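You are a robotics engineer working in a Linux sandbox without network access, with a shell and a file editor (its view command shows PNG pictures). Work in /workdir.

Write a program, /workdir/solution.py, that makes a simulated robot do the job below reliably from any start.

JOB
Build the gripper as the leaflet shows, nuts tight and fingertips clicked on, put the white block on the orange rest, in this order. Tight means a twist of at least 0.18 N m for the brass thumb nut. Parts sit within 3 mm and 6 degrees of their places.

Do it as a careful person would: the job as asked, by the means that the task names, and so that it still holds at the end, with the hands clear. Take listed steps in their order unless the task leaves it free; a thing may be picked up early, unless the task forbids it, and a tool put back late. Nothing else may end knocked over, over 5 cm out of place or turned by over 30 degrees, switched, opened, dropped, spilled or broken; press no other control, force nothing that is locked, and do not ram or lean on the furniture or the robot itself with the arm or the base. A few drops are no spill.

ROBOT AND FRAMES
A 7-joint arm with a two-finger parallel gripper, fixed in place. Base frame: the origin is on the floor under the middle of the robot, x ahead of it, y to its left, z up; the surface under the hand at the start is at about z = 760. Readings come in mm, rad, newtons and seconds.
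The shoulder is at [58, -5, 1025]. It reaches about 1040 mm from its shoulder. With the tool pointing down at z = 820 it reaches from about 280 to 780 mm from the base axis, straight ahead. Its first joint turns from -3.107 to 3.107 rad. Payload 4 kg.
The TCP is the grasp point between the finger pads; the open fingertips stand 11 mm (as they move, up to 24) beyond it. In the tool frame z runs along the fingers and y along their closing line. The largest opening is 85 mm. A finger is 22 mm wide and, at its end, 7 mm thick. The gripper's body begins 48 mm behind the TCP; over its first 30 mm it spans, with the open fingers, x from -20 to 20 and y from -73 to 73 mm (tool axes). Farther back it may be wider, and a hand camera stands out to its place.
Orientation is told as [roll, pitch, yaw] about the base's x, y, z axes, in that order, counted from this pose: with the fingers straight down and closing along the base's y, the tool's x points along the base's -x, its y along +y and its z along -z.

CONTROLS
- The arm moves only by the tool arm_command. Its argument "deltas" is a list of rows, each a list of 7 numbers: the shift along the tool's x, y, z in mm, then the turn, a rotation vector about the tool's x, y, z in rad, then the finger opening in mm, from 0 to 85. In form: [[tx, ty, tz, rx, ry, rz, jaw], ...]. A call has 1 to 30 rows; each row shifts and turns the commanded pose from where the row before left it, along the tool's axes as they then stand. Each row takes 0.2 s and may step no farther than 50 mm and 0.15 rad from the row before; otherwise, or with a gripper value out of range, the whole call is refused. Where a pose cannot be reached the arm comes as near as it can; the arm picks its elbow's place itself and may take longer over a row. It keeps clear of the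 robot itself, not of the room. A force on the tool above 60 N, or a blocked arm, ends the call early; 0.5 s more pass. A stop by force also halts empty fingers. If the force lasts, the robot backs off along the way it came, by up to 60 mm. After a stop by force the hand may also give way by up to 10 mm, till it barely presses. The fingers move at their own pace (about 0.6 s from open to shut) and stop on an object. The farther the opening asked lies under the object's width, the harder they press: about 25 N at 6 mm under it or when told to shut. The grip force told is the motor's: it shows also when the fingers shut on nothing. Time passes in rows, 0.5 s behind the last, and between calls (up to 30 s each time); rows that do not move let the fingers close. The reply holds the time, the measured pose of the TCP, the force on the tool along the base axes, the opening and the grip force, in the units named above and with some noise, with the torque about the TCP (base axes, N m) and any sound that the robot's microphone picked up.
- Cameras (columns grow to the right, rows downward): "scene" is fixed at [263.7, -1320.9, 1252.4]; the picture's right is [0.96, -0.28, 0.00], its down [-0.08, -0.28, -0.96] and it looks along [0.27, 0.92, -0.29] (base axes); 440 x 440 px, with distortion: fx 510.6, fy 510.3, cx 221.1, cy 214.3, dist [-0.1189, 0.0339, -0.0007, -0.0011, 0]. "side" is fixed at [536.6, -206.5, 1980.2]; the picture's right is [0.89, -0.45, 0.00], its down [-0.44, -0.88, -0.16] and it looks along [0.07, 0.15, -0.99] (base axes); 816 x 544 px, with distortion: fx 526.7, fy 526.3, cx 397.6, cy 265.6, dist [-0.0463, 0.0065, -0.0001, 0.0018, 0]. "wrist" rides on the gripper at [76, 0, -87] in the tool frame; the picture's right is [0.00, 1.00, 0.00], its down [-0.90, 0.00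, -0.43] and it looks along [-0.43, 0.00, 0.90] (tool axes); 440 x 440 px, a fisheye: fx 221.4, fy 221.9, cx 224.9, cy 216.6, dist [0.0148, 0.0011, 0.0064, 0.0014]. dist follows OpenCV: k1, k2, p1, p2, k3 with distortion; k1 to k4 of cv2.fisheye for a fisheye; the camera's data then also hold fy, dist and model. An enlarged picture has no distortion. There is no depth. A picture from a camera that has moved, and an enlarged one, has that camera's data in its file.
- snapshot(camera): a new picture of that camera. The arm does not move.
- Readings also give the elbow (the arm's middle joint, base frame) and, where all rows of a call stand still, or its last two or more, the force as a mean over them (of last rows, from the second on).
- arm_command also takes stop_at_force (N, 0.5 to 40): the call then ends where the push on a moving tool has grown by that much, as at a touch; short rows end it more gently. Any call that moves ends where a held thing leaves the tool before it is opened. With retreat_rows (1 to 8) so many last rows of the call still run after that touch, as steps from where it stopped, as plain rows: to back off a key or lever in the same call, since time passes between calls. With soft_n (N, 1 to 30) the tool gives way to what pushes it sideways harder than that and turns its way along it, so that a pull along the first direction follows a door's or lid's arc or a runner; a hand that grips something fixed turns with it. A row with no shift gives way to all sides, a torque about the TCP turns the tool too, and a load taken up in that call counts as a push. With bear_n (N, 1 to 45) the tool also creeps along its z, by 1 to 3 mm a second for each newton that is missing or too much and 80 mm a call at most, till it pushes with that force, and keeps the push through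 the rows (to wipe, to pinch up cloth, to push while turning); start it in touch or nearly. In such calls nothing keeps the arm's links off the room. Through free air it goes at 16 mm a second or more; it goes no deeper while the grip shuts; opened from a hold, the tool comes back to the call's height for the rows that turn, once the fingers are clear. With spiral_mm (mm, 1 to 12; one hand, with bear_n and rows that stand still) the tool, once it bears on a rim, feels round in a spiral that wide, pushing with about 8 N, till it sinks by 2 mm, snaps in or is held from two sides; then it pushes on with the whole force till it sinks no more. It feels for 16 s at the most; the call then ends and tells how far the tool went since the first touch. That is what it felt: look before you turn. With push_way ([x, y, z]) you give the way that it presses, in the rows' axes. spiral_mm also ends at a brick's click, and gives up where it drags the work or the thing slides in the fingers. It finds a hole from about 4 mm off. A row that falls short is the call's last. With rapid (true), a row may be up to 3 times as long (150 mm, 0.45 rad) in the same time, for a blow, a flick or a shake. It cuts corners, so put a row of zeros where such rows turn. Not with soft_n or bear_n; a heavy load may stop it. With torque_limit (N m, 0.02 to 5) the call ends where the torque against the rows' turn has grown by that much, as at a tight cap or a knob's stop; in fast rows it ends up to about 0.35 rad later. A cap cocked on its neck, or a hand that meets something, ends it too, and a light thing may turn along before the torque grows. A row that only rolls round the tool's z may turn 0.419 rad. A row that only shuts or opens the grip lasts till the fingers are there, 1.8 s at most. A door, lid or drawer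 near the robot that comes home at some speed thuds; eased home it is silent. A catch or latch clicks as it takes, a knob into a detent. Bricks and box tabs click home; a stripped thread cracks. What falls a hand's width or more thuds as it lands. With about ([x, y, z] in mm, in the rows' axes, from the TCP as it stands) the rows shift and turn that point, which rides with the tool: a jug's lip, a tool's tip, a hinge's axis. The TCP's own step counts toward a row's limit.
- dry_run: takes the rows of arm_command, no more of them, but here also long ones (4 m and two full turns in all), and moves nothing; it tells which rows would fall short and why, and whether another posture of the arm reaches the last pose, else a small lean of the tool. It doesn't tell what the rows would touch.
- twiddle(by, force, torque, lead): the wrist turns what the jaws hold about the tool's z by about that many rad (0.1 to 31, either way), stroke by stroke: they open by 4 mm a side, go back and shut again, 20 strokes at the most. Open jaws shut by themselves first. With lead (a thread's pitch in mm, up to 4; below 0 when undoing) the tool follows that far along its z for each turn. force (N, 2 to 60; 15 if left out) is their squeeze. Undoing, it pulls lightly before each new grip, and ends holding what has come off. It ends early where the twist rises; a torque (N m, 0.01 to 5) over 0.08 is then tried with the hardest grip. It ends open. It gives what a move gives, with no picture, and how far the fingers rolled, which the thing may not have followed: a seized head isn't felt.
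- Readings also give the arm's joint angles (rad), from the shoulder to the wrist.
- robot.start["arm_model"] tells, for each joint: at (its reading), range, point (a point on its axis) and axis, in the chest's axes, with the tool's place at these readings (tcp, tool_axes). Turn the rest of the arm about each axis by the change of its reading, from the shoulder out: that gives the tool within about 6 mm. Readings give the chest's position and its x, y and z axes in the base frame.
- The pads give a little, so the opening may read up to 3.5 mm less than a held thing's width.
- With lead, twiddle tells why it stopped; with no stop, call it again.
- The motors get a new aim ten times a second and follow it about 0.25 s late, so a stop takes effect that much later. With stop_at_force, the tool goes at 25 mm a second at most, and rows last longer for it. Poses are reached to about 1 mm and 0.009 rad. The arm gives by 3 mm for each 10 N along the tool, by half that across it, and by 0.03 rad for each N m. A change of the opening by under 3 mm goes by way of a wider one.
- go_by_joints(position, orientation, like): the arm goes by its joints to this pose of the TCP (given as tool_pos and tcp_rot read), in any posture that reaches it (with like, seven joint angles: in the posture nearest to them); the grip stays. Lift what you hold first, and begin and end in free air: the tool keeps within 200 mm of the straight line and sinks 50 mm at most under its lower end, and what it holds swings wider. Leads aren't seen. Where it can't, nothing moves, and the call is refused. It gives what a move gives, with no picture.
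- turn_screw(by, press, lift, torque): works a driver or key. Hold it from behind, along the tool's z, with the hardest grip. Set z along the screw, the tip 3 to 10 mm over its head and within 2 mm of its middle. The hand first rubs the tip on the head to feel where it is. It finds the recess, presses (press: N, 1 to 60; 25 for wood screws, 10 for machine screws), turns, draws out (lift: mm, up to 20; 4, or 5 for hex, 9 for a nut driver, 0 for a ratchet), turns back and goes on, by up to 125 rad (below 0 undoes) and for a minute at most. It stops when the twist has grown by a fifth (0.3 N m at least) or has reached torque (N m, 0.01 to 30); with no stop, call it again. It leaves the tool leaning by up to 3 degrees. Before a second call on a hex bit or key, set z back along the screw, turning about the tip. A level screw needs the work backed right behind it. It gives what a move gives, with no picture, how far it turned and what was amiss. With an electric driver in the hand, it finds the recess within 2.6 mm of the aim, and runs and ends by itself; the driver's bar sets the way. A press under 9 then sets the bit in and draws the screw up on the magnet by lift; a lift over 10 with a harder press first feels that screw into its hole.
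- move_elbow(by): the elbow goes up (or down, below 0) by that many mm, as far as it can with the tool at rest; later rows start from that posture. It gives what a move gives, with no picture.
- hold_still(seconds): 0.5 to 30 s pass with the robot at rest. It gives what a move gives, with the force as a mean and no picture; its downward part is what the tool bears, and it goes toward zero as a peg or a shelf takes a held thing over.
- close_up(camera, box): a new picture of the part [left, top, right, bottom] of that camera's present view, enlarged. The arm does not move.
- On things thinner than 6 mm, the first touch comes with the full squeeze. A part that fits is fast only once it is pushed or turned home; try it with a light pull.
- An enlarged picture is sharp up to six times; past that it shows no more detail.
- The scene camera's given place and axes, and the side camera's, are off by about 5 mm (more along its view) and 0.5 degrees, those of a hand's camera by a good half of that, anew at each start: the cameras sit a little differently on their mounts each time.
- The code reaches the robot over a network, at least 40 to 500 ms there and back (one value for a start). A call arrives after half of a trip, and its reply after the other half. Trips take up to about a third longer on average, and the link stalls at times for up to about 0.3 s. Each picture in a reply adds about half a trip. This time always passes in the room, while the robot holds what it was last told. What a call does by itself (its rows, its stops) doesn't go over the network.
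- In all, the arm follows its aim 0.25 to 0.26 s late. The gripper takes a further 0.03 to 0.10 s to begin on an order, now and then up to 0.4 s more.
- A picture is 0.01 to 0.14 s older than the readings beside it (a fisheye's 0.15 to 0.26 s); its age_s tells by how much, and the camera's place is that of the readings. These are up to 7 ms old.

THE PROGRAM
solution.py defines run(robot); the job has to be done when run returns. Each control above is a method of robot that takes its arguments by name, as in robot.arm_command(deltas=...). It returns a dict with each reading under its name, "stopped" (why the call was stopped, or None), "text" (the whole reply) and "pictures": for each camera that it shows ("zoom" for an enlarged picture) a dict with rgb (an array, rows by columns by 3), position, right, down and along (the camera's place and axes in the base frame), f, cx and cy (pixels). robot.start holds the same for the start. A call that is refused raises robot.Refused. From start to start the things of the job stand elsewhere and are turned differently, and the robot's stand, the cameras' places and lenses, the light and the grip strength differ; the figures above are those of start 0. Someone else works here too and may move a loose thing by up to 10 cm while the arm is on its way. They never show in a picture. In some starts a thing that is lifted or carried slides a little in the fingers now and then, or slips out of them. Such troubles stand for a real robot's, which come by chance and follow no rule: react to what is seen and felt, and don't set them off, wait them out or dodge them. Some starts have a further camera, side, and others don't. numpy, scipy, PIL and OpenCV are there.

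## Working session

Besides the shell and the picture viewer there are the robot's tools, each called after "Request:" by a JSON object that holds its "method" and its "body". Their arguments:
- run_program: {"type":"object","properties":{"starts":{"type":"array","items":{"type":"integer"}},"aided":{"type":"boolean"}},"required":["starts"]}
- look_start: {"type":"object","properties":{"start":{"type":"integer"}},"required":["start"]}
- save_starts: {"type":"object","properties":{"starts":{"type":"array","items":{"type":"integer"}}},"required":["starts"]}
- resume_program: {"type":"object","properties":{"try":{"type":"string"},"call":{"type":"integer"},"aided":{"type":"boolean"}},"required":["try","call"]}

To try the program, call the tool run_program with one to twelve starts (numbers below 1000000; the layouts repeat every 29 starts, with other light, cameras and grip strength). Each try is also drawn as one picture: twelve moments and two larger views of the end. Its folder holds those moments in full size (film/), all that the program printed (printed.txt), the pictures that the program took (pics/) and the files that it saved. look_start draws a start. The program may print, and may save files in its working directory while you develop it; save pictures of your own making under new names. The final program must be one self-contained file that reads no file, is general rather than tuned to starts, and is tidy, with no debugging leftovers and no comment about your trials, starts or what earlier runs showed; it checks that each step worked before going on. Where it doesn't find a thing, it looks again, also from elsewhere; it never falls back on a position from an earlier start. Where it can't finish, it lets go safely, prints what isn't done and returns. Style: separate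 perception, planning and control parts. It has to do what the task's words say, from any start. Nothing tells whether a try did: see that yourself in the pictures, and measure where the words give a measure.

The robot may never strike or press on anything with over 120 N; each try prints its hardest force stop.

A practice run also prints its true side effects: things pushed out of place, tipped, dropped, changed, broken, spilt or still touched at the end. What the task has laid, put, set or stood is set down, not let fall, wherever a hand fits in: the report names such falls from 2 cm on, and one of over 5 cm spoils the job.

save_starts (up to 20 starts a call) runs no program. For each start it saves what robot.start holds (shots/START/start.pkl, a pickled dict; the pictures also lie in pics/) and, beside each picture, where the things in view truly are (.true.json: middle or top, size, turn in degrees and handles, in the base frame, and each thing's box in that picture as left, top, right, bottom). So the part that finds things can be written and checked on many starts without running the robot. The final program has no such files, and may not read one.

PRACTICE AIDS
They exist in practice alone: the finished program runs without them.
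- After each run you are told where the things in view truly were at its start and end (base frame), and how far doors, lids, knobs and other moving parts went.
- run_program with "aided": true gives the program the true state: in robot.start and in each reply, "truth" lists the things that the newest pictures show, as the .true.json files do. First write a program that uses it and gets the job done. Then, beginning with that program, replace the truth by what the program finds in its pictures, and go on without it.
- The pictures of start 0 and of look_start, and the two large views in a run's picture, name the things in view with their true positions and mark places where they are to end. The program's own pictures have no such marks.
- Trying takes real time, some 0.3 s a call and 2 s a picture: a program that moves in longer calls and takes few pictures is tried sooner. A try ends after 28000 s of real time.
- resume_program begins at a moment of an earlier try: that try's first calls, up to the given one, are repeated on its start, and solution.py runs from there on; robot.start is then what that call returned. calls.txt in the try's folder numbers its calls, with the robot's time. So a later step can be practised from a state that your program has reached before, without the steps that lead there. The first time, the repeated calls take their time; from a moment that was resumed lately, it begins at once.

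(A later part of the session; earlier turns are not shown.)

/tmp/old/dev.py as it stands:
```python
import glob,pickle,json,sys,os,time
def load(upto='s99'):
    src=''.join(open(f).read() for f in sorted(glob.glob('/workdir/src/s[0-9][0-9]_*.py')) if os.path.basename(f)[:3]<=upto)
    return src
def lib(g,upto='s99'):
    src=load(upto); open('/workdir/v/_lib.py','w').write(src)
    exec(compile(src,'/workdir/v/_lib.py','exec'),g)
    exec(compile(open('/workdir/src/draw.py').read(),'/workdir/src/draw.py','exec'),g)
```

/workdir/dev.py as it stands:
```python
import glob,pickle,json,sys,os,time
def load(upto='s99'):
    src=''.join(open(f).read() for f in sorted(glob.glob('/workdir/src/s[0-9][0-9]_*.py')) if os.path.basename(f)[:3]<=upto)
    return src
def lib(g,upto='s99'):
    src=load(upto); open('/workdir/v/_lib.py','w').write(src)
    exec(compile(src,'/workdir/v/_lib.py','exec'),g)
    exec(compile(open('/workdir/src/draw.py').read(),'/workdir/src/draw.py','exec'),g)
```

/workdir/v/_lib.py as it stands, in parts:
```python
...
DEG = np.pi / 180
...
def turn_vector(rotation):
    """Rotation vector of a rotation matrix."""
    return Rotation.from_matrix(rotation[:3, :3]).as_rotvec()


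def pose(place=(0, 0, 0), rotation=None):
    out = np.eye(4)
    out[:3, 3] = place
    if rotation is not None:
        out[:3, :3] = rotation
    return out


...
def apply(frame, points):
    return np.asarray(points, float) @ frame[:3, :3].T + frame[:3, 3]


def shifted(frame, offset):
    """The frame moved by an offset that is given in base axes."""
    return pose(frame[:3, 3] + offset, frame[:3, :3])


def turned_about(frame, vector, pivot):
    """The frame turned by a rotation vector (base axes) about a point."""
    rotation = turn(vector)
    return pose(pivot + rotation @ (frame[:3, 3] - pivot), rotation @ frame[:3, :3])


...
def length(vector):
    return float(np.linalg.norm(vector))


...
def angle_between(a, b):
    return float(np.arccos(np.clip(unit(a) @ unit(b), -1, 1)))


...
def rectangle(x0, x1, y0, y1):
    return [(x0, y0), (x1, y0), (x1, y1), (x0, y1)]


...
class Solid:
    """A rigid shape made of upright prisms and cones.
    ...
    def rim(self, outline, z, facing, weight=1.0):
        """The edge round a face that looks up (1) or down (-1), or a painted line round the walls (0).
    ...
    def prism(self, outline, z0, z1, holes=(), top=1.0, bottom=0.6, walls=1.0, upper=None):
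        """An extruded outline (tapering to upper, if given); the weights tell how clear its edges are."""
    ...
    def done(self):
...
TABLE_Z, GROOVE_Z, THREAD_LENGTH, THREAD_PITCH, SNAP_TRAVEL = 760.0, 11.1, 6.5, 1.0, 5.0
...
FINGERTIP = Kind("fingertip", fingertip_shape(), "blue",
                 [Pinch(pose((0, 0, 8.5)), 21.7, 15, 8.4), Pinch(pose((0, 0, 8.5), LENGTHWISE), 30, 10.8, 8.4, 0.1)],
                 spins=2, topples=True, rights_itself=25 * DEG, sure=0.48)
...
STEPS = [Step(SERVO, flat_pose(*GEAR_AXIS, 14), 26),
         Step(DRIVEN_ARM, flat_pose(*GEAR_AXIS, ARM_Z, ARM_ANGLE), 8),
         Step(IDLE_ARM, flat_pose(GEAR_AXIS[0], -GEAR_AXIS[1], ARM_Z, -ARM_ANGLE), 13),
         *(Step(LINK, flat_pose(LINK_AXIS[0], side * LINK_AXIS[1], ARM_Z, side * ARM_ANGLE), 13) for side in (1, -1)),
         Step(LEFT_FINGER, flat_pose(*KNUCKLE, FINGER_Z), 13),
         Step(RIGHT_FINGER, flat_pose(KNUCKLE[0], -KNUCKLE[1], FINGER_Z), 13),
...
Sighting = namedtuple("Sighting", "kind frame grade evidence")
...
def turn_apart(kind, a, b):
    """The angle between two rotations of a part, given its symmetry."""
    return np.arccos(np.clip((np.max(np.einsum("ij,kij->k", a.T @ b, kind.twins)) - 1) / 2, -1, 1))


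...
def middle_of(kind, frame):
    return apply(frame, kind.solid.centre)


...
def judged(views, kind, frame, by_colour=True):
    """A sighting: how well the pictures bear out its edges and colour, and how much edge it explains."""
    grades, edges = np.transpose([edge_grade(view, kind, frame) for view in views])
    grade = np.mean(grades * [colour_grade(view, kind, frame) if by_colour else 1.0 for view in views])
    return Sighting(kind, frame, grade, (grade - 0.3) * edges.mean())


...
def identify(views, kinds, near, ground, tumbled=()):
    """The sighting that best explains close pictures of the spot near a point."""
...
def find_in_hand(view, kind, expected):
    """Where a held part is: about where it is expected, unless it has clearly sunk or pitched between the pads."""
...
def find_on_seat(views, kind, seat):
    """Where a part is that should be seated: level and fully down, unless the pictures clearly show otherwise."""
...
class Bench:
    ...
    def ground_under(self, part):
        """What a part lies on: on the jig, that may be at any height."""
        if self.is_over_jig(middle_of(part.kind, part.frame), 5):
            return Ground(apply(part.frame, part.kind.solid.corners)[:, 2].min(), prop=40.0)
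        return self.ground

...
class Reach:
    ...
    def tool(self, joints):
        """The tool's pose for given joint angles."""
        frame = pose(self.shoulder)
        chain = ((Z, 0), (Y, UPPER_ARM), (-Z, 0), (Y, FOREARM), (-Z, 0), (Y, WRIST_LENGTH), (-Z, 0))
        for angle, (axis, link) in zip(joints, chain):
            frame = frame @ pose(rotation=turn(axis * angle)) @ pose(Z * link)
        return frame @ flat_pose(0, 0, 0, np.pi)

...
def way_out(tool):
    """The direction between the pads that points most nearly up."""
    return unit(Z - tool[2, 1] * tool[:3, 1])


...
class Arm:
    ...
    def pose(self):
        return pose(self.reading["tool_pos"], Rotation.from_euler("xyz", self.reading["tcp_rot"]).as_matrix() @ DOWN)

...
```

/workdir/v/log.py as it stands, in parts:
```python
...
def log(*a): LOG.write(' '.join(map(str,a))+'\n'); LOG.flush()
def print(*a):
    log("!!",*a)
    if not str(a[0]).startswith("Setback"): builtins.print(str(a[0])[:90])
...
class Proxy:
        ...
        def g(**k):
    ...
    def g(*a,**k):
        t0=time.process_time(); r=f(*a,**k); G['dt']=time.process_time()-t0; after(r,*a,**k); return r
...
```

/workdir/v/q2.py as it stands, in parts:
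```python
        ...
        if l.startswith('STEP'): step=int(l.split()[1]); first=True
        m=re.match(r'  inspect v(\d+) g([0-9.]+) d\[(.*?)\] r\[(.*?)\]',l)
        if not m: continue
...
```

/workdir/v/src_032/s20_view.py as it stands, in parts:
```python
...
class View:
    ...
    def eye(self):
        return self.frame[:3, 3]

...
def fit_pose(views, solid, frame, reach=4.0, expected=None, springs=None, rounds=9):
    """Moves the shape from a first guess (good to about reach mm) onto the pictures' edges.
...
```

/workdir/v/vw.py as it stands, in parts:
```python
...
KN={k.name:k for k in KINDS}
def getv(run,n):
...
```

View /workdir/v/a.png

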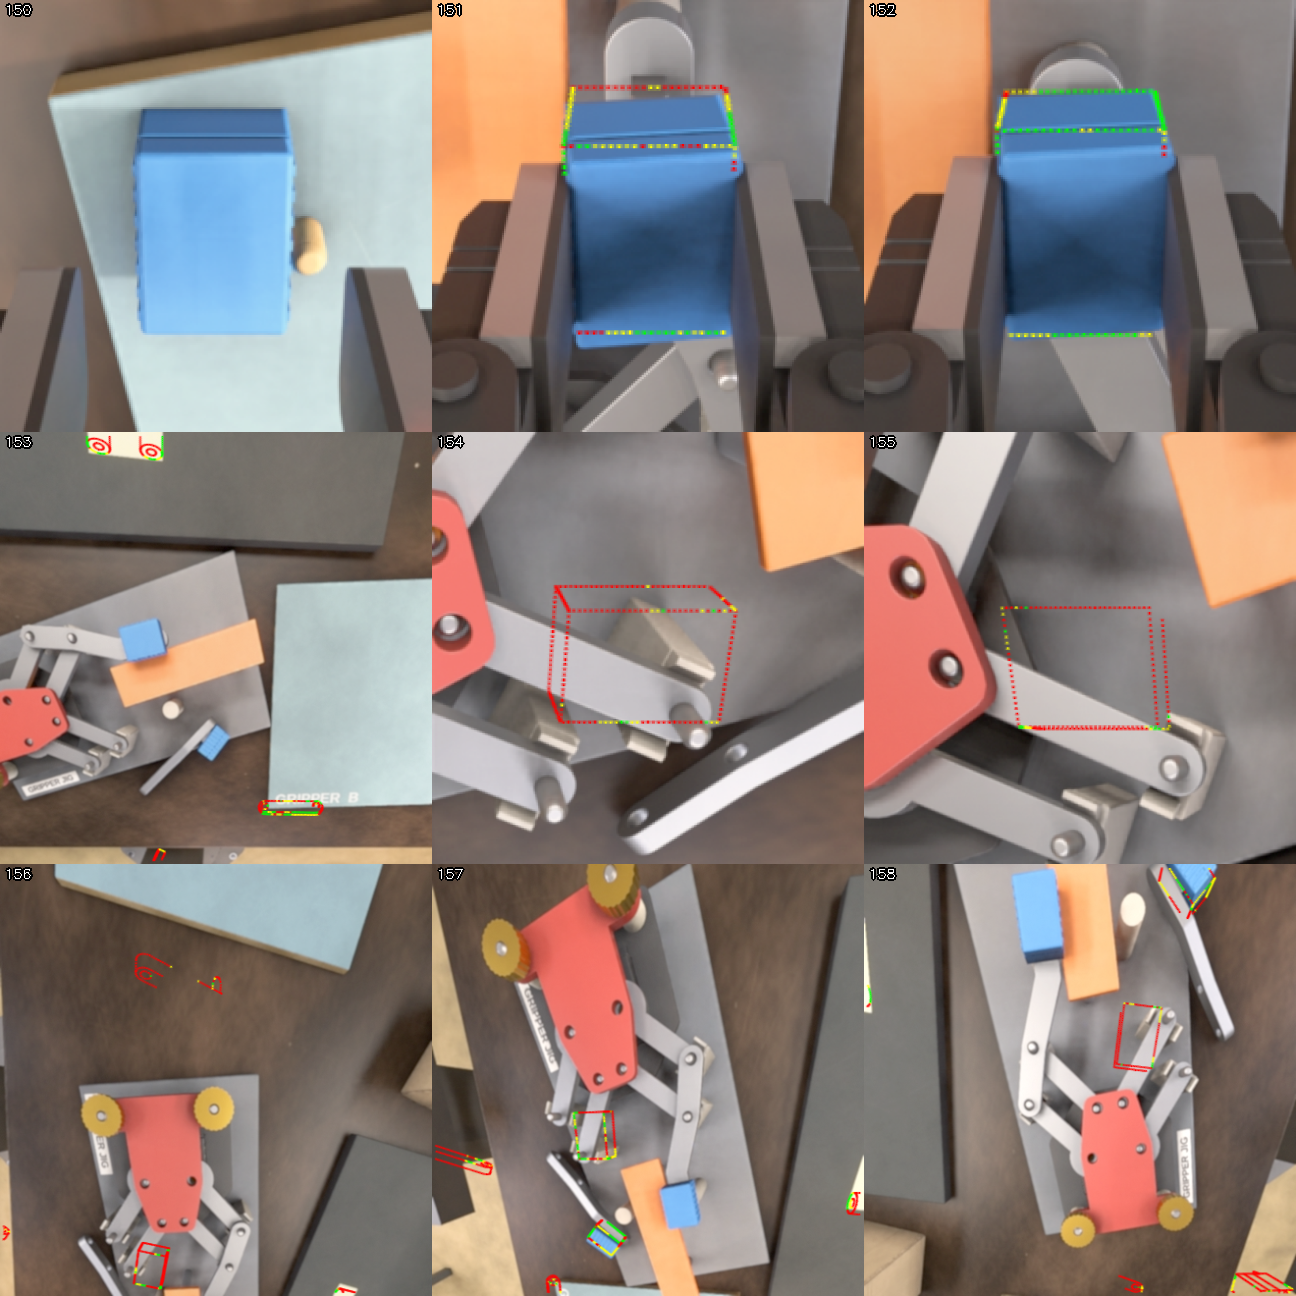

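```bash
cd /workdir && cat > v/q4.py <<'EOF'
from vw import *
def table(view,kind,expected):
    axes, pivot = view.tool[:3, :3], apply(view.tool, 18 * Z)
    at_pads = block_diag(axes.T, axes.T)
    at_pads[:3, 3:] = axes.T @ np.cross(pivot - middle_of(kind, expected), np.eye(3))
    def fitted(guess, sp):
        springs = at_pads.T @ np.diag(sp) @ at_pads
        s=judged([view], kind, fit_pose([view], kind.solid, guess, 2.0, springs=springs), by_colour=False)
        return s
    def show(tag,s):
        R=axes.T; print(tag,'g%.2f'%s.grade,R@(middle_of(kind,s.frame)-middle_of(kind,expected)),R@turn_vector(s.frame[:3,:3]@expected[:3,:3].T)/DEG)
    show('kept',fitted(expected,[12,40,12,3e4,1.5e4,1.5e4]))
    show('soft yaw',fitted(expected,[12,40,12,3e3,1.5e4,1e3]))
    show('soft yaw2',fitted(expected,[12,40,12,3e4,1.5e4,1e3]))
    for y in (-.07,.07): show('yaw %.2f'%y,fitted(turned_about(expected,axes[:,2]*y,pivot),[12,40,12,3e4,1.5e4,1.5e4]))
    for y in (-.07,.07): show('roll %.2f'%y,fitted(turned_about(expected,axes[:,0]*y,pivot),[12,40,12,3e4,1.5e4,1.5e4]))
    out=[(fitted(shifted(turned_about(expected, axes[:, 1] * p, pivot), -s * way_out(view.tool)),[12,40,2,3e4,1e3,1.5e4]),s,p) for s in (1,3.5,6,8.5) for p in (0,-.1,.1)]
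    for s,a,b in sorted(out,key=lambda o:-o[0].grade)[:3]: show('slid %s %s'%(a,b),s)
for run,n in [a.split(':') for a in sys.argv[1:]]:
    v=getv(run,int(n)); k=KN[v.S['load'][0]]; print(run,n,k.name); table(v,k,v.tool@v.S['load'][1])
EOF
./py v/q4.py 032_start117:151 032_start117:178 032_start117:142; grep -n "def fit_pose" -A32 src/s20_view.py; grep -n "def fingertip_shape" -A12 src/s15_shapes.py; grep -n "^FINGERTIP" -A3 src/s15_shapes.py
```

```text
032_start117 151 fingertip
kept g0.40 [-1.  -0.  -0.6] [ 0.1 -0.2 -0. ]
soft yaw g0.60 [-1.3 -0.1 -0.7] [ 1.4 -0.4 -2.5]
soft yaw2 g0.57 [-1.3 -0.  -0.7] [ 0.1 -0.4 -3.1]
yaw -0.07 g0.55 [-1.3  0.1 -0.7] [ 0.  -0.3 -4. ]
yaw 0.07 g0.23 [-0.5 -0.2 -0.3] [-0.  -0.1  3.8]
roll -0.07 g0.26 [-0.6  0.5 -0.3] [-4.  -0.1  0.1]
roll 0.07 g0.63 [-1.2 -0.5 -0.7] [ 4.1 -0.4 -0.2]
slid 1 -0.1 g0.50 [-1.3 -0.   0. ] [ 0.1 -9.4 -0.2]
slid 3.5 0 g0.41 [ 0.2 -0.2  3.4] [ 0.1  0.8 -0.4]
slid 1 0 g0.39 [ 0.7 -0.2  2.3] [ 0.1  1.7 -0.3]
032_start117 178 fingertip
kept g0.59 [-1.   0.1 -0.6] [ 0.  -0.3  0.1]
soft yaw g0.58 [-1.   0.  -0.6] [ 0.1 -0.3  0.3]
soft yaw2 g0.59 [-1.   0.  -0.6] [ 0.  -0.3  0.3]
yaw -0.07 g0.38 [-0.9  0.4 -0.5] [-0.2 -0.3 -3.2]
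yaw 0.07 g0.36 [-0.8 -0.2 -0.5] [ 0.1 -0.3  3.7]
roll -0.07 g0.49 [-0.9  0.3 -0.6] [-3.9 -0.3 -0.1]
roll 0.07 g0.44 [-1.  -0.3 -0.6] [ 3.9 -0.3  0.3]
slid 1 -0.1 g0.68 [-0.9  0.  -0.1] [ 0.  -9.9  0.1]
slid 1 0 g0.66 [-0.9  0.  -0.2] [ 0.  -9.4  0.1]
slid 1 0.1 g0.34 [0.4 0.2 2.3] [-0.1  0.3  0.3]
032_start117 142 fingertip
kept g0.73 [0.5 0.2 0.4] [ 0.  -0.2  0.2]
soft yaw g0.73 [0.5 0.1 0.4] [ 0.3 -0.1  0.7]
soft yaw2 g0.73 [0.5 0.1 0.4] [ 0.  -0.1  0.6]
yaw -0.07 g0.52 [0.4 0.5 0.5] [-0.3 -0.2 -2.5]
yaw 0.07 g0.55 [ 0.5 -0.2  0.3] [0.1 0.2 3.3]
roll -0.07 g0.58 [0.4 0.4 0.3] [-3.8 -0.1 -0.1]
roll 0.07 g0.62 [ 0.5 -0.1  0.3] [ 3.8 -0.4  0.8]
slid 1 0.1 g0.71 [0.  0.1 1.1] [ 0.  -0.5  0.1]
slid 1 0 g0.70 [-0.   0.1  1.2] [ 0.  -0.8  0.1]
slid 1 -0.1 g0.70 [-0.1  0.1  1.2] [ 0.  -1.1  0.1]
137:def fit_pose(views, solid, frame, reach=4.0, expected=None, springs=None, rounds=9):
138-    """Moves the shape from a first guess (good to about reach mm) onto the pictures' edges.
139-
140-    springs is a 6 x 6 stiffness (shift of the shape's centre, then turn, in base axes) that
141-    draws the result toward the expected pose.
142-    """
143-    expected = frame if expected is None else expected
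144-    springs = np.zeros((6, 6)) if springs is None else springs
145-    damping = np.diag([0.3] * 3 + [0.3 * solid.radius ** 2] * 3)
146-    for progress in np.minimum(np.linspace(0, 1.25, rounds), 1):
147-        centre = apply(frame, solid.centre)
148-        rows, offsets, weights, scales = [], [], [], []
149-        for view in views:
150-            pixels = max(2.0, reach / view.pixel_size(centre)) ** (1 - progress) * 2.0 ** progress
151-            matches = match_edges(view, solid, frame, pixels)
152-            if matches is not None:
153-                pull = pixel_pull(view, matches)
154-                rows.append(np.c_[pull, np.cross(matches.points - centre, pull)])
155-                offsets.append(matches.offsets)
156-                weights.append(matches.weights * matches.strength ** 2)
157-                scales.append(np.full(len(pull), 0.6 * pixels))
158-        if not rows:
159-            break
160-        strain = np.r_[centre - apply(expected, solid.centre), turn_vector(frame[:3, :3] @ expected[:3, :3].T)]
161-        strain = np.linalg.solve(springs + damping, springs @ strain)
162-        step = robust_step(np.vstack(rows), np.concatenate(offsets), np.concatenate(weights),
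163-                           np.concatenate(scales), springs + damping, strain)
164-        frame = shifted(turned_about(frame, step[3:], centre), step[:3])
165-    return frame
166-
93:def fingertip_shape():
94-    return Solid(spacing=1.0).prism(rectangle(-15, 15, -10.85, 10.85), 0.1, 16.9, bottom=1).done()
95-
96-
97-def block_shape():
98-    return Solid(spacing=2.5).prism(rectangle(-59, 59, -12.4, 12.4), 0, 16).done()
99-
100-
101-def slab_shape(length_x, length_y, height):
102-    """A board or box that lies on the table."""
103-    outline = rectangle(-length_x / 2, length_x / 2, -length_y / 2, length_y / 2)
104-    return Solid(spacing=5.0, voxel=2.0).prism(outline, 0, height, bottom=0, walls=0).done()
105-
176:FINGERTIP = Kind("fingertip", fingertip_shape(), "blue",
177-                 [Pinch(pose((0, 0, 8.5)), 21.7, 15, 8.4), Pinch(pose((0, 0, 8.5), LENGTHWISE), 30, 10.8, 8.4, 0.1)],
178-                 spins=2, topples=True, rights_itself=25 * DEG, sure=0.48)
179-BLOCK = Kind("white block", block_shape(), "white", [Pinch(pose((0, 0, 8)), 24.5, 58, 8)], spins=2, flips=True,
```

```bash
cd /workdir && python - <<'EOF'
import re,glob,numpy as np
for f in sorted(glob.glob('runs/03[012]*/log.txt')):
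    L=open(f).read().splitlines(); step=''
    for i,l in enumerate(L):
        if l.startswith('STEP'): step=' '.join(l.split()[1:3])
        m=re.match(r'  hand v(\d+) g([0-9.]+) d \[(.*?)\] r \[(.*?)\]',l)
        if m:
            d=np.array(m[3].split(),float); r=np.array(m[4].split(),float)
            if abs(r[1])>4.5 or (float(m[2])<0.55 and 'fingertip' in step):
                nxt=[x for x in L[i+1:i+9] if x.startswith(('  hand','!!','  inspect','  clicked'))][:2]
                print(f[5:8],f.split('start')[1][:3],step,'v'+m[1],m[2],d,r[1],'|',' ; '.join(x.strip()[:52] for x in nxt))
EOF
```

```text
030 40/ 10 thumb v135 0.77 [-2.4  0.   1.7] -7.2 | hand v136 g0.71 d [-0.1 -0.   0. ] r [-0.  -0.1 -0.  ; hand v137 g0.74 d [ 0.3 -0.1 -0.1] r [-0.  0. -0.] e
030 45/ 9 cover v146 0.82 [-0.8 -0.1  2.3] 9.7 | hand v147 g0.74 d [-0.1 -0.   0. ] r [ 0.4 -0.1  0.1 ; inspect v148 g0.77 d[-0.5 -0.2  0. ] r[-0.   0.  -0.
030 45/ 13 fingertip v196 0.72 [-0.9  0.   3.6] -10.2 | hand v197 g0.68 d [ 0.1 -0.1 -0. ] r [ 0.1 -0.1 -0.1 ; clicked [-0.3 -0.4  0.2]
031 100 1 seven v76 0.73 [-0.3  0.2  1.6] 4.7 | hand v77 g0.73 d [-0.1  0.   0. ] r [-0.  0.  0.]  a ; inspect v78 g0.77 d[-0.   0.8  0. ] r[-0.  0.  0.]
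031 102 9 cover v133 0.83 [ 0.3  0.  -0.8] 10.2 | hand v134 g0.79 d [ 0.  0. -0.] r [ 0.3  0.   0. ]   ; inspect v135 g0.72 d[ 0.1  0.4  0. ] r[ 0.   0.  -0.
031 103 9 cover v88 0.30 [ 0.6 -0.2  3.9] 8.5 | hand v89 g0.28 d [-0.1 -0.  -0.4] r [ 0.1 -2.1  0.1] ; inspect v90 g0.73 d[-0.6 -0.3  0. ] r[ 0.   0.  -0.2
031 105 0 servo v24 0.62 [-4.4 -0.2  5.6] -6.2 | hand v28 g0.56 d [-0.2 -0.1 -0.3] r [-0.1 -0.2 -0.1]
031 108 9 cover v102 0.82 [ 0.1  0.1 -0.2] 8.9 | hand v103 g0.83 d [ 0.   0.  -0.1] r [ 0.3  0.   0.1 ; hand v104 g0.79 d [ 0.  0. -0.] r [ 0.2 -0.   0. ]  
032 117 13 fingertip v151 0.50 [-1.3 -0.   0. ] -9.4 | hand v152 g0.50 d [-0.   0.1 -0.1] r [ 0.  -0.2 -0.1 ; !! Setback in fitting the fingertip: it did not clic
032 117 13 fingertip v152 0.50 [-0.   0.1 -0.1] -0.2 | !! Setback in fitting the fingertip: it did not clic ; !! Setback in fitting the fingertip: a move ended ea
032 117 13 fingertip v178 0.68 [-0.9  0.  -0.1] -9.9 | inspect v179 g0.21 d[-7.3 -0.2 -0. ] r[-0.  -0.   1. ; hand v184 g0.72 d [ 0.1  0.2 -0.1] r [ 0.   0.3  0.3
032 123 1 seven v37 0.48 [-1.6 -0.1  3.4] -14.4 | hand v41 g0.72 d [-0.1  0.  -0.1] r [-0.  -0.1  0. ] ; hand v42 g0.71 d [-0. -0.  0.] r [-0.  0.  0.]  aim 
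```

```bash
cd /workdir && cat src/s10_solid.py; sed -n 60,136p src/s20_view.py; sed -n 108,203p src/s15_shapes.py
```

```text
# ======================================================================================
# Shapes
# ======================================================================================

def arc(x, y, radius, start, end):
    """Points on a circle from one angle to another (degrees)."""
    angles = np.radians(np.linspace(start, end, int(np.ceil(abs(end - start) / 12.01)) + 1))
    return [(x + radius * np.cos(a), y + radius * np.sin(a)) for a in angles]


def circle(x, y, radius):
    return arc(x, y, radius, 0, 360)[:-1]


def rectangle(x0, x1, y0, y1):
    return [(x0, y0), (x1, y0), (x1, y1), (x0, y1)]


def mirrored(outline):
    return [(x, -y) for x, y in outline[::-1]]


def spread_along(outline, spacing):
    """Evenly spread points on a closed outline, and the outline's direction at each."""
    corners = np.array(outline, float)
    sides = np.roll(corners, -1, 0) - corners
    lengths = np.linalg.norm(sides, axis=1)
    ends = np.cumsum(lengths)
    count = max(12, int(ends[-1] / spacing))
    along = (np.arange(count) + 0.5) * ends[-1] / count
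    side = np.searchsorted(ends, along)
    share = 1 - (ends[side] - along) / lengths[side]
    return corners[side] + share[:, None] * sides[side], unit(sides[side])


def at_height(flat_points, z):
    return np.c_[np.asarray(flat_points, float), np.full(len(flat_points), z)]


class Solid:
    """A rigid shape made of upright prisms and cones.

    It keeps points along its edges, each with the edge's direction and the normals of the two
    faces that meet there, and a voxel grid that tells what the shape hides.
    """

    def __init__(self, spacing=1.5, voxel=0.5):
        self.spacing, self.voxel = spacing, voxel
        self.pieces, self._rows = [], []

    def _add(self, points, tangents, normals_a, normals_b, crease, weight):
        columns = np.broadcast_arrays(points, tangents, normals_a, normals_b)
        tags = np.broadcast_to([crease, weight], (len(points), 2))
        self._rows.append(np.hstack(columns + (tags,)))

    def rim(self, outline, z, facing, weight=1.0):
        """The edge round a face that looks up (1) or down (-1), or a painted line round the walls (0).

        The outline runs anticlockwise round the material.
        """
        places, directions = spread_along(outline, self.spacing)
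        points, tangents = at_height(places, z), at_height(directions, 0)
        outward = np.cross(tangents, Z)
        self._add(points, tangents, Z * facing if facing else outward, outward, True, weight)
        return self

    def prism(self, outline, z0, z1, holes=(), top=1.0, bottom=0.6, walls=1.0, upper=None):
        """An extruded outline (tapering to upper, if given); the weights tell how clear its edges are."""
        low, high = at_height(outline, z0), at_height(upper or outline, z1)
        for ring, z, facing, weight in ((high, z1, 1, top), (low, z0, -1, bottom)):
            if weight:
                self.rim(ring[:, :2], z, facing, weight)
                for hole in holes:
                    self.rim(hole[::-1], z, facing, weight)
        after = unit(np.cross(np.roll(low, -1, 0) - low, high - low))
        before = np.roll(after, 1, 0)
        crease = np.sum(after * before, axis=1) < np.cos(28 * DEG)
        convex = np.cross(before, after)[:, 2] > 0
        count = max(1, int((z1 - z0) / self.spacing))
        for share in (np.arange(count) + 0.5) / count if walls else ():
            for is_crease in (True, False):
                keep = convex & (crease == is_crease)
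                if keep.any():
                    self._add((low + share * (high - low))[keep], unit(high - low)[keep],
                              before[keep], after[keep], is_crease, walls)
        self.pieces.append(((low[:, :2] + high[:, :2]) / 2, z0, z1))
        return self

    def pin(self, x, y, radius, z0, z1, taper=0.0, tip_radius=None, foot=0.0):
        """An upright round pin, whose last part may taper."""
        shank = circle(x, y, radius)
        self.prism(shank, z0, z1 - taper, top=0.0 if taper else 1.0, bottom=foot)
        if taper:
            self.prism(shank, z1 - taper, z1, bottom=0, upper=circle(x, y, tip_radius))
        return self

    def done(self):
        rows = np.vstack(self._rows)
        self.points, self.tangents, self.normals_a, self.normals_b = np.split(rows[:, :12], 4, axis=1)
        self.crease, self.weights = rows[:, 12] > 0, rows[:, 13]
        self.corners = np.vstack([at_height(outline, z) for outline, z0, z1 in self.pieces for z in (z0, z1)])
        self.low, self.high = self.corners.min(0), self.corners.max(0)
        self.centre = (self.low + self.high) / 2
        self.radius = float(np.linalg.norm(self.corners - self.centre, axis=1).max())
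        return self

    def _inside(self, outline):
        """The columns of the voxel grid that stand well inside an outline."""
        mask = np.zeros(np.ceil((self.high - self.low)[:2] / self.voxel).astype(int) + 3, np.uint8)
        cells = (outline - self.low[:2]) / self.voxel + 1
        cv2.fillPoly(mask, [np.round(cells[:, ::-1] * 16).astype(np.int32)], 1, shift=4)
        return cv2.erode(mask, np.ones((3, 3), np.uint8)) > 0

    @cached_property
    def grid(self):
        """Voxels that lie well inside the shape, with an empty border."""
        grid = np.zeros(np.ceil((self.high - self.low) / self.voxel).astype(int) + 3, bool)
        for outline, z0, z1 in self.pieces:
            first, last = (np.array([z0, z1]) - self.low[2]) / self.voxel + 1
            grid[self._inside(outline), int(np.ceil(first + 0.5)):int(np.floor(last + 0.5))] = True
        return grid

    @cached_property
    def skin(self):
        """Points all over the shape's surface."""
        patches, every = [], int(round(3 / self.voxel))
        for outline, z0, z1 in self.pieces:
            ring = np.vstack([spread_along(outline, self.spacing)[0], outline[:8]])
            patches += [at_height(ring, z) for z in np.linspace(z0, z1, int((z1 - z0) / 4) + 2)]
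            face = (np.argwhere(self._inside(outline)[::every, ::every]) * every - 1) * self.voxel + self.low[:2]
            patches += [at_height(face, z0), at_height(face, z1)]
        return np.vstack(patches)

    def contains(self, points):
        cells = np.clip(np.rint((points - self.low) / self.voxel + 1), 0, np.array(self.grid.shape) - 1).astype(int)
        return self.grid[cells[..., 0], cells[..., 1], cells[..., 2]]

    def hides(self, points, eye):
        """Which of the points (in the shape's frame) the shape hides from the eye."""
        rays = unit(eye - points) + 1e-9
        to_low, to_high = (self.low - points) / rays, (self.high - points) / rays
        enter = np.maximum(np.minimum(to_low, to_high).max(1), 2 * self.voxel)
        leave = np.minimum(np.maximum(to_low, to_high).min(1), np.linalg.norm(eye - points, axis=1))
        hidden = leave > enter
        if hidden.any():
            span = (leave - enter)[hidden]
            steps = enter[hidden, None] + span[:, None] * np.linspace(0, 1, int(min(60, span.max() / 1.2)) + 2)
            hidden[hidden] = self.contains(points[hidden, None] + steps[..., None] * rays[hidden, None]).any(1)
        return hidden

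    def edges_seen_from(self, eye):
        """Indices of the edge points that show from the eye, and which of them are outline."""
        rays = unit(eye - self.points)
        front_a = np.sum(self.normals_a * rays, axis=1) > 0
        front_b = np.sum(self.normals_b * rays, axis=1) > 0
        outline = front_a != front_b
        across = np.abs(np.sum(self.tangents * rays, axis=1)) < 0.96
        index = np.flatnonzero((outline | (front_a & front_b & self.crease)) & across)
        index = index[~self.hides(self.points[index], eye)]
        return index, outline[index]

            self._slopes = (cv2.Sobel(smooth, -1, 1, 0, scale=0.125), cv2.Sobel(smooth, -1, 0, 1, scale=0.125),
                            cv2.blur(smooth.mean(2), (7, 7)))
        return self._slopes


def sample(image, pixels):
    pixels = pixels.astype(np.float32)
    return cv2.remap(image, pixels[..., 0], pixels[..., 1], cv2.INTER_LINEAR, borderMode=cv2.BORDER_REPLICATE)


Matches = namedtuple("Matches", "index points pixels normals offsets strength weights")


def match_edges(view, solid, frame, reach, limit=450):
    """For the shape's visible edge points, the likeliest picture edge within reach (pixels)."""
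    index, outline = solid.edges_seen_from(apply(inverse(frame), view.eye))
    every = len(index) // limit + 1
    index, outline = index[::every], outline[::every]
    points = apply(frame, solid.points[index])
    pixels = view.project(points)
    keep = view.shows(pixels, 3)
    keep[keep] = ~view.blocked(points[keep])
    if keep.sum() < 5:
        return None
    index, outline, points, pixels = index[keep], outline[keep], points[keep], pixels[keep]
    tangents = unit(view.project(points + 0.1 * solid.tangents[index] @ frame[:3, :3].T) - pixels)
    normals = np.c_[-tangents[:, 1], tangents[:, 0]]
    steps = np.arange(-np.ceil(reach) - 1, np.ceil(reach) + 1.1)
    line = pixels[:, None] + steps[:, None] * normals[:, None]
    by_column, by_row, brightness = view.slopes()
    along_line = [line + shift * tangents[:, None] for shift in (-1.5, 0, 1.5)]
    slope_u = sum(sample(by_column, spot) for spot in along_line) / 3
    slope_v = sum(sample(by_row, spot) for spot in along_line) / 3
    n_u, n_v = normals[:, 0, None, None], normals[:, 1, None, None]
    across = np.sqrt(np.mean((slope_u * n_u + slope_v * n_v) ** 2, axis=2))
    lengthwise = np.sqrt(np.mean((slope_v * n_u - slope_u * n_v) ** 2, axis=2))
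    left, mid, right = across[:, :-2], across[:, 1:-1], across[:, 2:]
    contrast = ((across - 1.2 * lengthwise - 0.25) / (sample(brightness, line) + 40))[:, 1:-1]
    strength = np.where((mid > left) & (mid >= right), np.maximum(contrast, 0), 0)
    strength = strength / (strength + 0.015)
    offsets = steps[1:-1] + 0.5 * (left - right) / np.minimum(left - 2 * mid + right, -1e-6) * (strength > 0)
    best = np.argmax(strength ** 2 * np.exp(-1.5 * (offsets / reach) ** 2), axis=1)
    rows = np.arange(len(index))
    weights = solid.weights[index] * np.where(outline, 1.0, 0.7)
    return Matches(index, points, pixels, normals, offsets[rows, best], strength[rows, best], weights)


def pixel_pull(view, matches):
    """How each match's offset changes as its point moves in the base frame (pixels per mm)."""
    local = (matches.points - view.eye) @ view.frame[:3, :3]
    depth = local[:, 2:]
    inward = -np.sum(matches.normals * local[:, :2], axis=1, keepdims=True) / depth
    return (view.f / depth * np.c_[matches.normals, inward]) @ view.frame[:3, :3].T


def robust_step(jacobian, offsets, weights, scale, stiffness, strain):
    """Least-squares step that plays down outliers, with springs toward the expected values."""
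    step = np.zeros(jacobian.shape[1])
    for narrowing in (1.5, 1.0, 0.7):
        rest = (offsets - jacobian @ step) / (scale * narrowing)
        weighted = jacobian.T * (weights / (1 + rest ** 2) ** 2)
        step = np.linalg.solve(weighted @ jacobian + stiffness + 1e-3 * np.eye(len(step)),
                               weighted @ offsets - stiffness @ strain)
    return step


def support(views, solid, frame, tolerance=1.2):
    """Share (0 to 1) of the shape's visible edges that the pictures bear out."""
    found = total = 0.0
    for view in views:
        matches = match_edges(view, solid, frame, 2 * tolerance)
        if matches is not None:
            found += np.sum(matches.weights * matches.strength * np.exp(-0.5 * (matches.offsets / tolerance) ** 2))
            total += matches.weights.sum()
    return found / total if total > 12 else 0.0


# the closing line; the faces reach half_x and half_z from there.
Pinch = namedtuple("Pinch", "frame width half_x half_z cost", defaults=[0.0])
LENGTHWISE, FLATWISE = turn(Z * np.pi / 2), turn(X * np.pi / 2)


class Kind:
    """A sort of part: its shape and colour, how it can be held, and the turns that leave it the same.

    A sighting of it is believed from the grade `sure` on; plain shapes, which other things resemble, need more.
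    """

    def __init__(self, name, solid, colour, pinches, spins=1, flips=False, topples=False, rights_itself=0.0,
                 squeeze=16.0, sure=0.43):
        self.name, self.solid, self.colour, self.sure = name, solid, colour, sure
        self.pinches, self.squeeze = pinches, squeeze
        self.is_round, self.flips, self.topples, self.rights_itself = spins > 2, flips, topples, rights_itself
        self.twins = np.array([turn(Z * 2 * np.pi * spin / spins) @ turn(X * np.pi * flip)
                               for flip in range(1 + flips) for spin in range(spins)])

    def is_usual(self, up):
        """Whether it is common for the part to lie with this direction of its own pointing up."""
        return up[2] > 0.55 or (self.topples and up[2] > -0.35)

    def twin_frames(self, frame):
        centre = self.solid.centre
        if self.is_round and abs(frame[2, 2]) < 0.999:
            frame = pose(frame[:3, 3], axes_along(frame[:3, 2], Z))
        return np.array([frame @ pose(centre - twin @ centre, twin) for twin in self.twins])


BY_THE_PIN = [Pinch(flat_pose(ARM_LENGTH, 0, 13.5, yaw * DEG), 6, 2.5, 4.5, 1.3) for yaw in range(0, 180, 30)]


def gear_arm(name, teeth):
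    pinches = [Pinch(pose((35, 0, 4)), 13, 20, 4), Pinch(pose((30, 0, 4), FLATWISE), 8, 20, 6.5, 0.5)]
    return Kind(name, gear_arm_shape(teeth), "grey", pinches + BY_THE_PIN, rights_itself=40 * DEG)


def finger(name, side):
    bends = np.array([(0, 0, 3.9), (31.6, -8.9 * side, 3.9), (65.7, -24.35 * side, 3.9), (97.7, -24.35 * side, 3.9)])
    pinches = [Pinch(flat_pose(*(start + end) / 2, heading(end - start)), 15, length(end - start) / 2, 3.9, cost)
               for start, end, cost in zip(bends, bends[1:], (0.0, 0.3, 1.0))]
    pinches += [Pinch(pinch.frame @ pose(rotation=FLATWISE), 7.8, pinch.half_x, 7.5, 0.9) for pinch in pinches[:2]]
    tab = (87.85, -24.35 * side, 11.5)
    pinches += [Pinch(pose(tab), 5.6, 7, 3.5, 1.4), Pinch(pose(tab, LENGTHWISE), 14.1, 2.8, 3.5, 1.5)]
    return Kind(name, finger_shape(side), "grey", pinches, rights_itself=40 * DEG)


JIG, MAT, BOARD, PATCH = jig_shape(), slab_shape(270, 210, 10), slab_shape(377, 312, 17), slab_shape(24, 46, 3)
SERVO = Kind("servo", servo_shape(), "dark",
             [Pinch(pose((-10, 0, 18)), 19.6, 19.8, 18), Pinch(pose((-10, 0, 13), LENGTHWISE), 39.6, 9.8, 13, 0.2),
              Pinch(pose((-10, 0, 27.2), LENGTHWISE), 53.9, 9, 1.3, 0.6),
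              Pinch(pose((-10, 0, 32.5), LENGTHWISE), 39.6, 9.8, 3.5, 0.4)], topples=True, sure=0.35)
DRIVEN_ARM = gear_arm("gear arm with seven teeth", range(170, 291, 20))
IDLE_ARM = gear_arm("gear arm with six teeth", range(80, 181, 20))
LINK = Kind("link", link_shape(), "grey",
            [Pinch(pose((27.5, 0, 4)), 13, 27.5, 4), Pinch(pose((27.5, 0, 4), LENGTHWISE), 68, 2.5, 4, 0.8),
             Pinch(pose((24, 0, 4), FLATWISE), 8, 16, 6.5, 0.9), *BY_THE_PIN],
            topples=True, rights_itself=38 * DEG, sure=0.45)
LEFT_FINGER, RIGHT_FINGER = finger("left finger", 1), finger("right finger", -1)
SPACER = Kind("spacer", spacer_shape(), "white", [Pinch(pose((0, 0, 10)), 16, 2.5, 9.8)],
              spins=24, flips=True, topples=True, rights_itself=12 * DEG, sure=0.58)
COVER = Kind("cover", cover_shape(), "red",
             [Pinch(pose((-17, 0, 4)), 52, 20, 3.9)]
             + [Pinch(pose((-48, side * 34, 4), LENGTHWISE), 21, 6, 3.9, 1.3) for side in (1, -1)],
             flips=True, sure=0.5)
NUT = Kind("thumb nut", nut_shape(), "brass", [Pinch(pose((0, 0, 9.5)), 25.5, 3.5, 5.5)],
           spins=24, topples=True, rights_itself=12 * DEG, sure=0.5)
FINGERTIP = Kind("fingertip", fingertip_shape(), "blue",
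                 [Pinch(pose((0, 0, 8.5)), 21.7, 15, 8.4), Pinch(pose((0, 0, 8.5), LENGTHWISE), 30, 10.8, 8.4, 0.1)],
                 spins=2, topples=True, rights_itself=25 * DEG, sure=0.48)
BLOCK = Kind("white block", block_shape(), "white", [Pinch(pose((0, 0, 8)), 24.5, 58, 8)], spins=2, flips=True,
             squeeze=5.0, sure=0.5)

# The job in its order: each part with its place in the jig's frame, and how far it slides down between guides.
Step = namedtuple("Step", "kind seat travel")
STEPS = [Step(SERVO, flat_pose(*GEAR_AXIS, 14), 26),
         Step(DRIVEN_ARM, flat_pose(*GEAR_AXIS, ARM_Z, ARM_ANGLE), 8),
         Step(IDLE_ARM, flat_pose(GEAR_AXIS[0], -GEAR_AXIS[1], ARM_Z, -ARM_ANGLE), 13),
         *(Step(LINK, flat_pose(LINK_AXIS[0], side * LINK_AXIS[1], ARM_Z, side * ARM_ANGLE), 13) for side in (1, -1)),
         Step(LEFT_FINGER, flat_pose(*KNUCKLE, FINGER_Z), 13),
         Step(RIGHT_FINGER, flat_pose(KNUCKLE[0], -KNUCKLE[1], FINGER_Z), 13),
         *(Step(SPACER, flat_pose(STUD[0], side * STUD[1], PLATE_Z), 45) for side in (1, -1)),
         Step(COVER, flat_pose(GEAR_AXIS[0], 0, FINGER_Z), 25),
         *(Step(NUT, flat_pose(STUD[0], side * STUD[1], DECK_Z), 17) for side in (1, -1)),
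         *(Step(FINGERTIP, flat_pose(TAB[0], side * TAB[1], DECK_Z), 9) for side in (1, -1)),
         Step(BLOCK, pose(REST_MIDDLE), 17)]


# The robot's own hand

WRIST_LENGTH, UPPER_ARM, FOREARM = 309.5, 421.0, 314.0
CAMERA_IN_TOOL = pose((76.2, 0, -85.5), axes_along((-0.43, 0, 0.903), Y))
DOWN = np.diag([-1.0, 1.0, -1.0])
PAD_WIDTH, PAD_LENGTH, WIDEST = 22.0, 37.5, 85.0
```

```bash
cd /workdir && K=0.9 ./py v/vw.py 032_start117 178r 142r 184r 030_start45:196r 030_start45:197r 031_start105:162r
```

```text
(no output)
```

View /workdir/v/a.png

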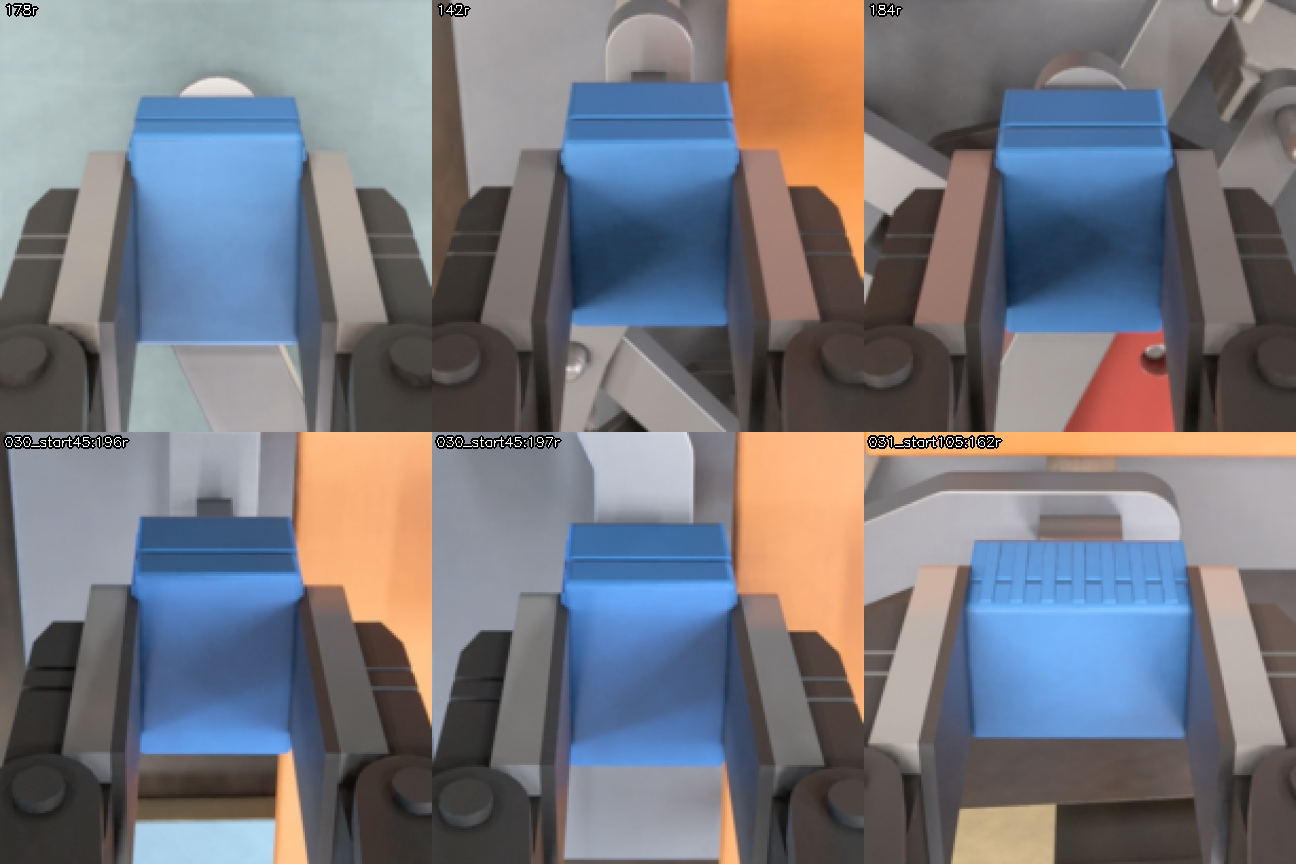

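```bash
cd /workdir && cat > v/q5.py <<'EOF'
from vw import *
import re
OUT=rectangle(-15, 15, -10.85, 10.85)
plain=FINGERTIP.solid
def groove(w): return Solid(spacing=1.0).prism(OUT, 0.1, 16.9, bottom=1).rim(OUT,GROOVE_Z,0,w).done()
shapes={'plain':plain,'g1':groove(1.0)}
runs=sorted(glob.glob('runs/03[012]*'))
res=[]
for r in runs[int(sys.argv[1])::2]:
    step=''; first=True
    for l in open(r+'/log.txt'):
        if l.startswith('STEP'): step=l.split()[2]
        if l.startswith('  took'): first=True
        m=re.match(r'  hand v(\d+) g([0-9.]+)',l)
        if not m or step!='fingertip': continue
        if not first: continue
        first=False
        v=getv(os.path.basename(r),int(m[1])); e=v.tool@v.S['load'][1]; R=v.tool[:3,:3].T; row=[]
        for name,s in shapes.items():
            FINGERTIP.solid=s; o=find_in_hand(v,FINGERTIP,e)
            row.append(np.r_[o.grade,R@(middle_of(FINGERTIP,o.frame)-middle_of(FINGERTIP,e)),R@turn_vector(o.frame[:3,:3]@e[:3,:3].T)/DEG])
        res.append(row)
        if np.abs(row[0]-row[1])[1:].max()>1.2 or max(abs(row[0][5]),abs(row[1][5]))>3: print(r[5:8],r[-3:],m[1],' | '.join('g%.2f %s'%(x[0],x[1:]) for x in row),flush=True)
res=np.array(res); print(len(res)); np.set_printoptions(precision=2); print(np.median(res,0)); print(res.std(0))
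EOF
(./py v/q5.py 0 > v/o0.txt 2>&1 & ./py v/q5.py 1 > v/o1.txt 2>&1; wait); cat v/o0.txt v/o1.txt
```

```text
031 108 143 g0.76 [-0.9 -0.1  1.3  0.  -3.8  0. ] | g0.75 [-0.9 -0.1  1.3  0.  -3.9  0. ]
032 112 181 g0.72 [-0.9  0.1  0.5  0.  -3.  -0.1] | g0.63 [-0.4  0.1 -0.2 -0.  -0.6  0.1]
36
[[ 0.76 -0.19  0.06  0.07 -0.   -0.    0.08]
 [ 0.75 -0.19  0.06  0.05 -0.   -0.01  0.08]]
[[0.04 0.35 0.14 0.33 0.06 0.9  0.25]
 [0.05 0.35 0.14 0.32 0.07 0.75 0.26]]
030 t45 196 g0.72 [ -0.9   0.    3.6  -0.  -10.2   0. ] | g0.74 [-0.5  0.   2.6 -0.1  0.2  0. ]
032 117 151 g0.50 [-1.3 -0.   0.   0.1 -9.4 -0.2] | g0.43 [-1.  -0.1 -0.6  0.1 -0.2 -0.2]
39
[[ 0.73 -0.17  0.02 -0.02  0.01 -0.15  0.01]
 [ 0.73 -0.15  0.03 -0.04  0.02 -0.13  0.04]]
[[0.05 0.43 0.13 0.72 0.05 2.22 0.22]
 [0.06 0.42 0.13 0.61 0.05 0.58 0.22]]
```

```bash
cd /workdir && cat > v/q6.py <<'EOF'
from vw import *
import re
OUT=rectangle(-15, 15, -10.85, 10.85)
plain=FINGERTIP.solid
def groove(w): return Solid(spacing=1.0).prism(OUT, 0.1, 16.9, bottom=1).rim(OUT,GROOVE_Z,0,w).done()
shapes={'plain':plain,'g1':groove(1.0)}
runs=sorted(glob.glob('runs/03[012]*'))
res=[]; ids=[]; seats=[]
rng=np.random.default_rng(0)
for r in runs[int(sys.argv[1])::2]:
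    step=''; first=True; b=os.path.basename(r); n=-1
    for l in open(r+'/log.txt'):
        if l.startswith('STEP'): step=l.split()[2]; n=int(l.split()[1]); clicked=False
        if l.startswith('  took'): first=True
        if l.startswith('  clicked'): clicked=True
        m=re.match(r'  id v(\d+) fingertip g([0-9.]+) \[(.*?)\]',l)
        if m:
            vs=[getv(b,int(m[1])+i) for i in (0,1)]; near=np.array(m[3].split(),float)+(2,-2,0); B=vs[0].B; o=[]
            for name,s in shapes.items():
                FINGERTIP.solid=s; o.append(identify(vs,[FINGERTIP],near,B.ground_under(Sighting(FINGERTIP,pose(near-8*Z),0,0)),{KN[k] for k in vs[0].S['tumbled']}))
            d=length(middle_of(FINGERTIP,o[0].frame)-middle_of(FINGERTIP,o[1].frame)); a=turn_apart(FINGERTIP,o[0].frame[:3,:3],o[1].frame[:3,:3])/DEG
            ids.append((o[0].grade,o[1].grade,d,a))
            if d>0.8 or a>3 or o[1].grade<0.55: print('id',b,m[1],'%.2f %.2f d%.1f a%.0f'%ids[-1],'tilt',[round(angle_between(x.frame[:3,2],Z)/DEG) for x in o],flush=True)
        m=re.match(r'  inspect v(\d+) g([0-9.]+)',l)
        if m and step=='fingertip' and clicked:
            vs=[getv(b,int(m[1])+i) for i in (0,1)]; seat=vs[0].B.jig@STEPS[n].seat; o=[]
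            for name,s in shapes.items():
                FINGERTIP.solid=s; o.append(find_on_seat(vs,FINGERTIP,seat))
            seats.append([[x.grade,*(middle_of(FINGERTIP,x.frame)-middle_of(FINGERTIP,seat))] for x in o])
            if length(np.subtract(*seats[-1])[1:])>0.8: print('seat',b,m[1],np.array(seats[-1]).round(2).tolist(),flush=True)
        m=re.match(r'  hand v(\d+) g([0-9.]+)',l)
        if m and step=='fingertip' and first:
            first=False; FINGERTIP.solid=shapes['g1']
            v=getv(b,int(m[1])); e=find_in_hand(v,FINGERTIP,v.tool@v.S['load'][1]).frame; R=v.tool[:3,:3].T
            p,sk=rng.uniform(-.2,.2),rng.uniform(0,6); piv=apply(v.tool,18*Z)
            e2=shifted(turned_about(e,v.tool[:3,1]*p,piv),sk*way_out(v.tool)); row=[]
            for name,s in shapes.items():
                FINGERTIP.solid=s; o=find_in_hand(v,FINGERTIP,e2)
                row.append([length((middle_of(FINGERTIP,o.frame)-middle_of(FINGERTIP,e))[:2]),abs((middle_of(FINGERTIP,o.frame)-middle_of(FINGERTIP,e))[2]),abs((R@turn_vector(o.frame[:3,:3]@e[:3,:3].T))[1])/DEG])
            res.append(row)
np.set_printoptions(precision=2)
res=np.array(res); print('perturbed: n',len(res),'pitch>4:',(res[:,:,2]>4).sum(0),'pitch>6:',(res[:,:,2]>6).sum(0),'xy>1.2',(res[:,:,0]>1.2).sum(0),'z>2',(res[:,:,1]>2).sum(0))
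print('ids',len(ids),np.median(ids,0),np.min(ids,0)); print('seats',len(seats),np.median(seats,0),np.min(seats,0)[:,0])
EOF
(./py v/q6.py 0 > v/o0.txt 2>&1 & ./py v/q6.py 1 > v/o1.txt 2>&1; wait); cat v/o0.txt v/o1.txt
```

```text
seat 030_start33 164 [[0.68, -1.16, 0.16, 0.95], [0.58, -1.12, -0.03, 0.0]]
seat 030_start44 217 [[0.72, -0.29, 0.02, 0.93], [0.59, -0.43, 0.07, 0.0]]
seat 032_start112 187 [[0.68, 0.13, -0.13, -1.07], [0.55, -0.16, -0.06, -0.0]]
perturbed: n 36 pitch>4: [4 1] pitch>6: [2 0] xy>1.2 [0 0] z>2 [0 0]
ids 42 [0.69 0.66 0.02 0.04] [0.6  0.55 0.   0.  ]
seats 35 [[ 0.69  0.03 -0.1   0.  ]
 [ 0.66  0.03 -0.06  0.  ]] [0.62 0.54]
id 030_start45 178 0.56 0.54 d0.1 a0 tilt [0, 0]
id 030_start45 193 0.57 0.54 d0.0 a0 tilt [0, 0]
id 030_start47 98 0.17 0.15 d6.2 a94 tilt [88, 115]
id 030_start47 100 0.17 0.15 d0.2 a0 tilt [64, 64]
seat 031_start103 129 [[0.64, -0.15, -0.11, 0.0], [0.69, -0.21, -0.01, 0.86]]
id 031_start107 147 0.52 0.49 d0.0 a0 tilt [0, 0]
id 032_start113 158 0.54 0.46 d0.6 a1 tilt [0, 0]
id 032_start115 165 0.52 0.52 d0.0 a0 tilt [0, 0]
id 032_start117 161 0.68 0.43 d6.4 a79 tilt [90, 15]
seat 032_start117 197 [[0.69, -1.2, 1.13, 0.93], [0.59, -1.23, 0.92, 0.0]]
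perturbed: n 39 pitch>4: [8 0] pitch>6: [6 0] xy>1.2 [0 0] z>2 [1 0]
ids 48 [0.67 0.64 0.02 0.03] [0.17 0.15 0.   0.  ]
seats 37 [[0.68 0.11 0.38 0.  ]
 [0.64 0.1  0.42 0.  ]] [0.6  0.58]
```

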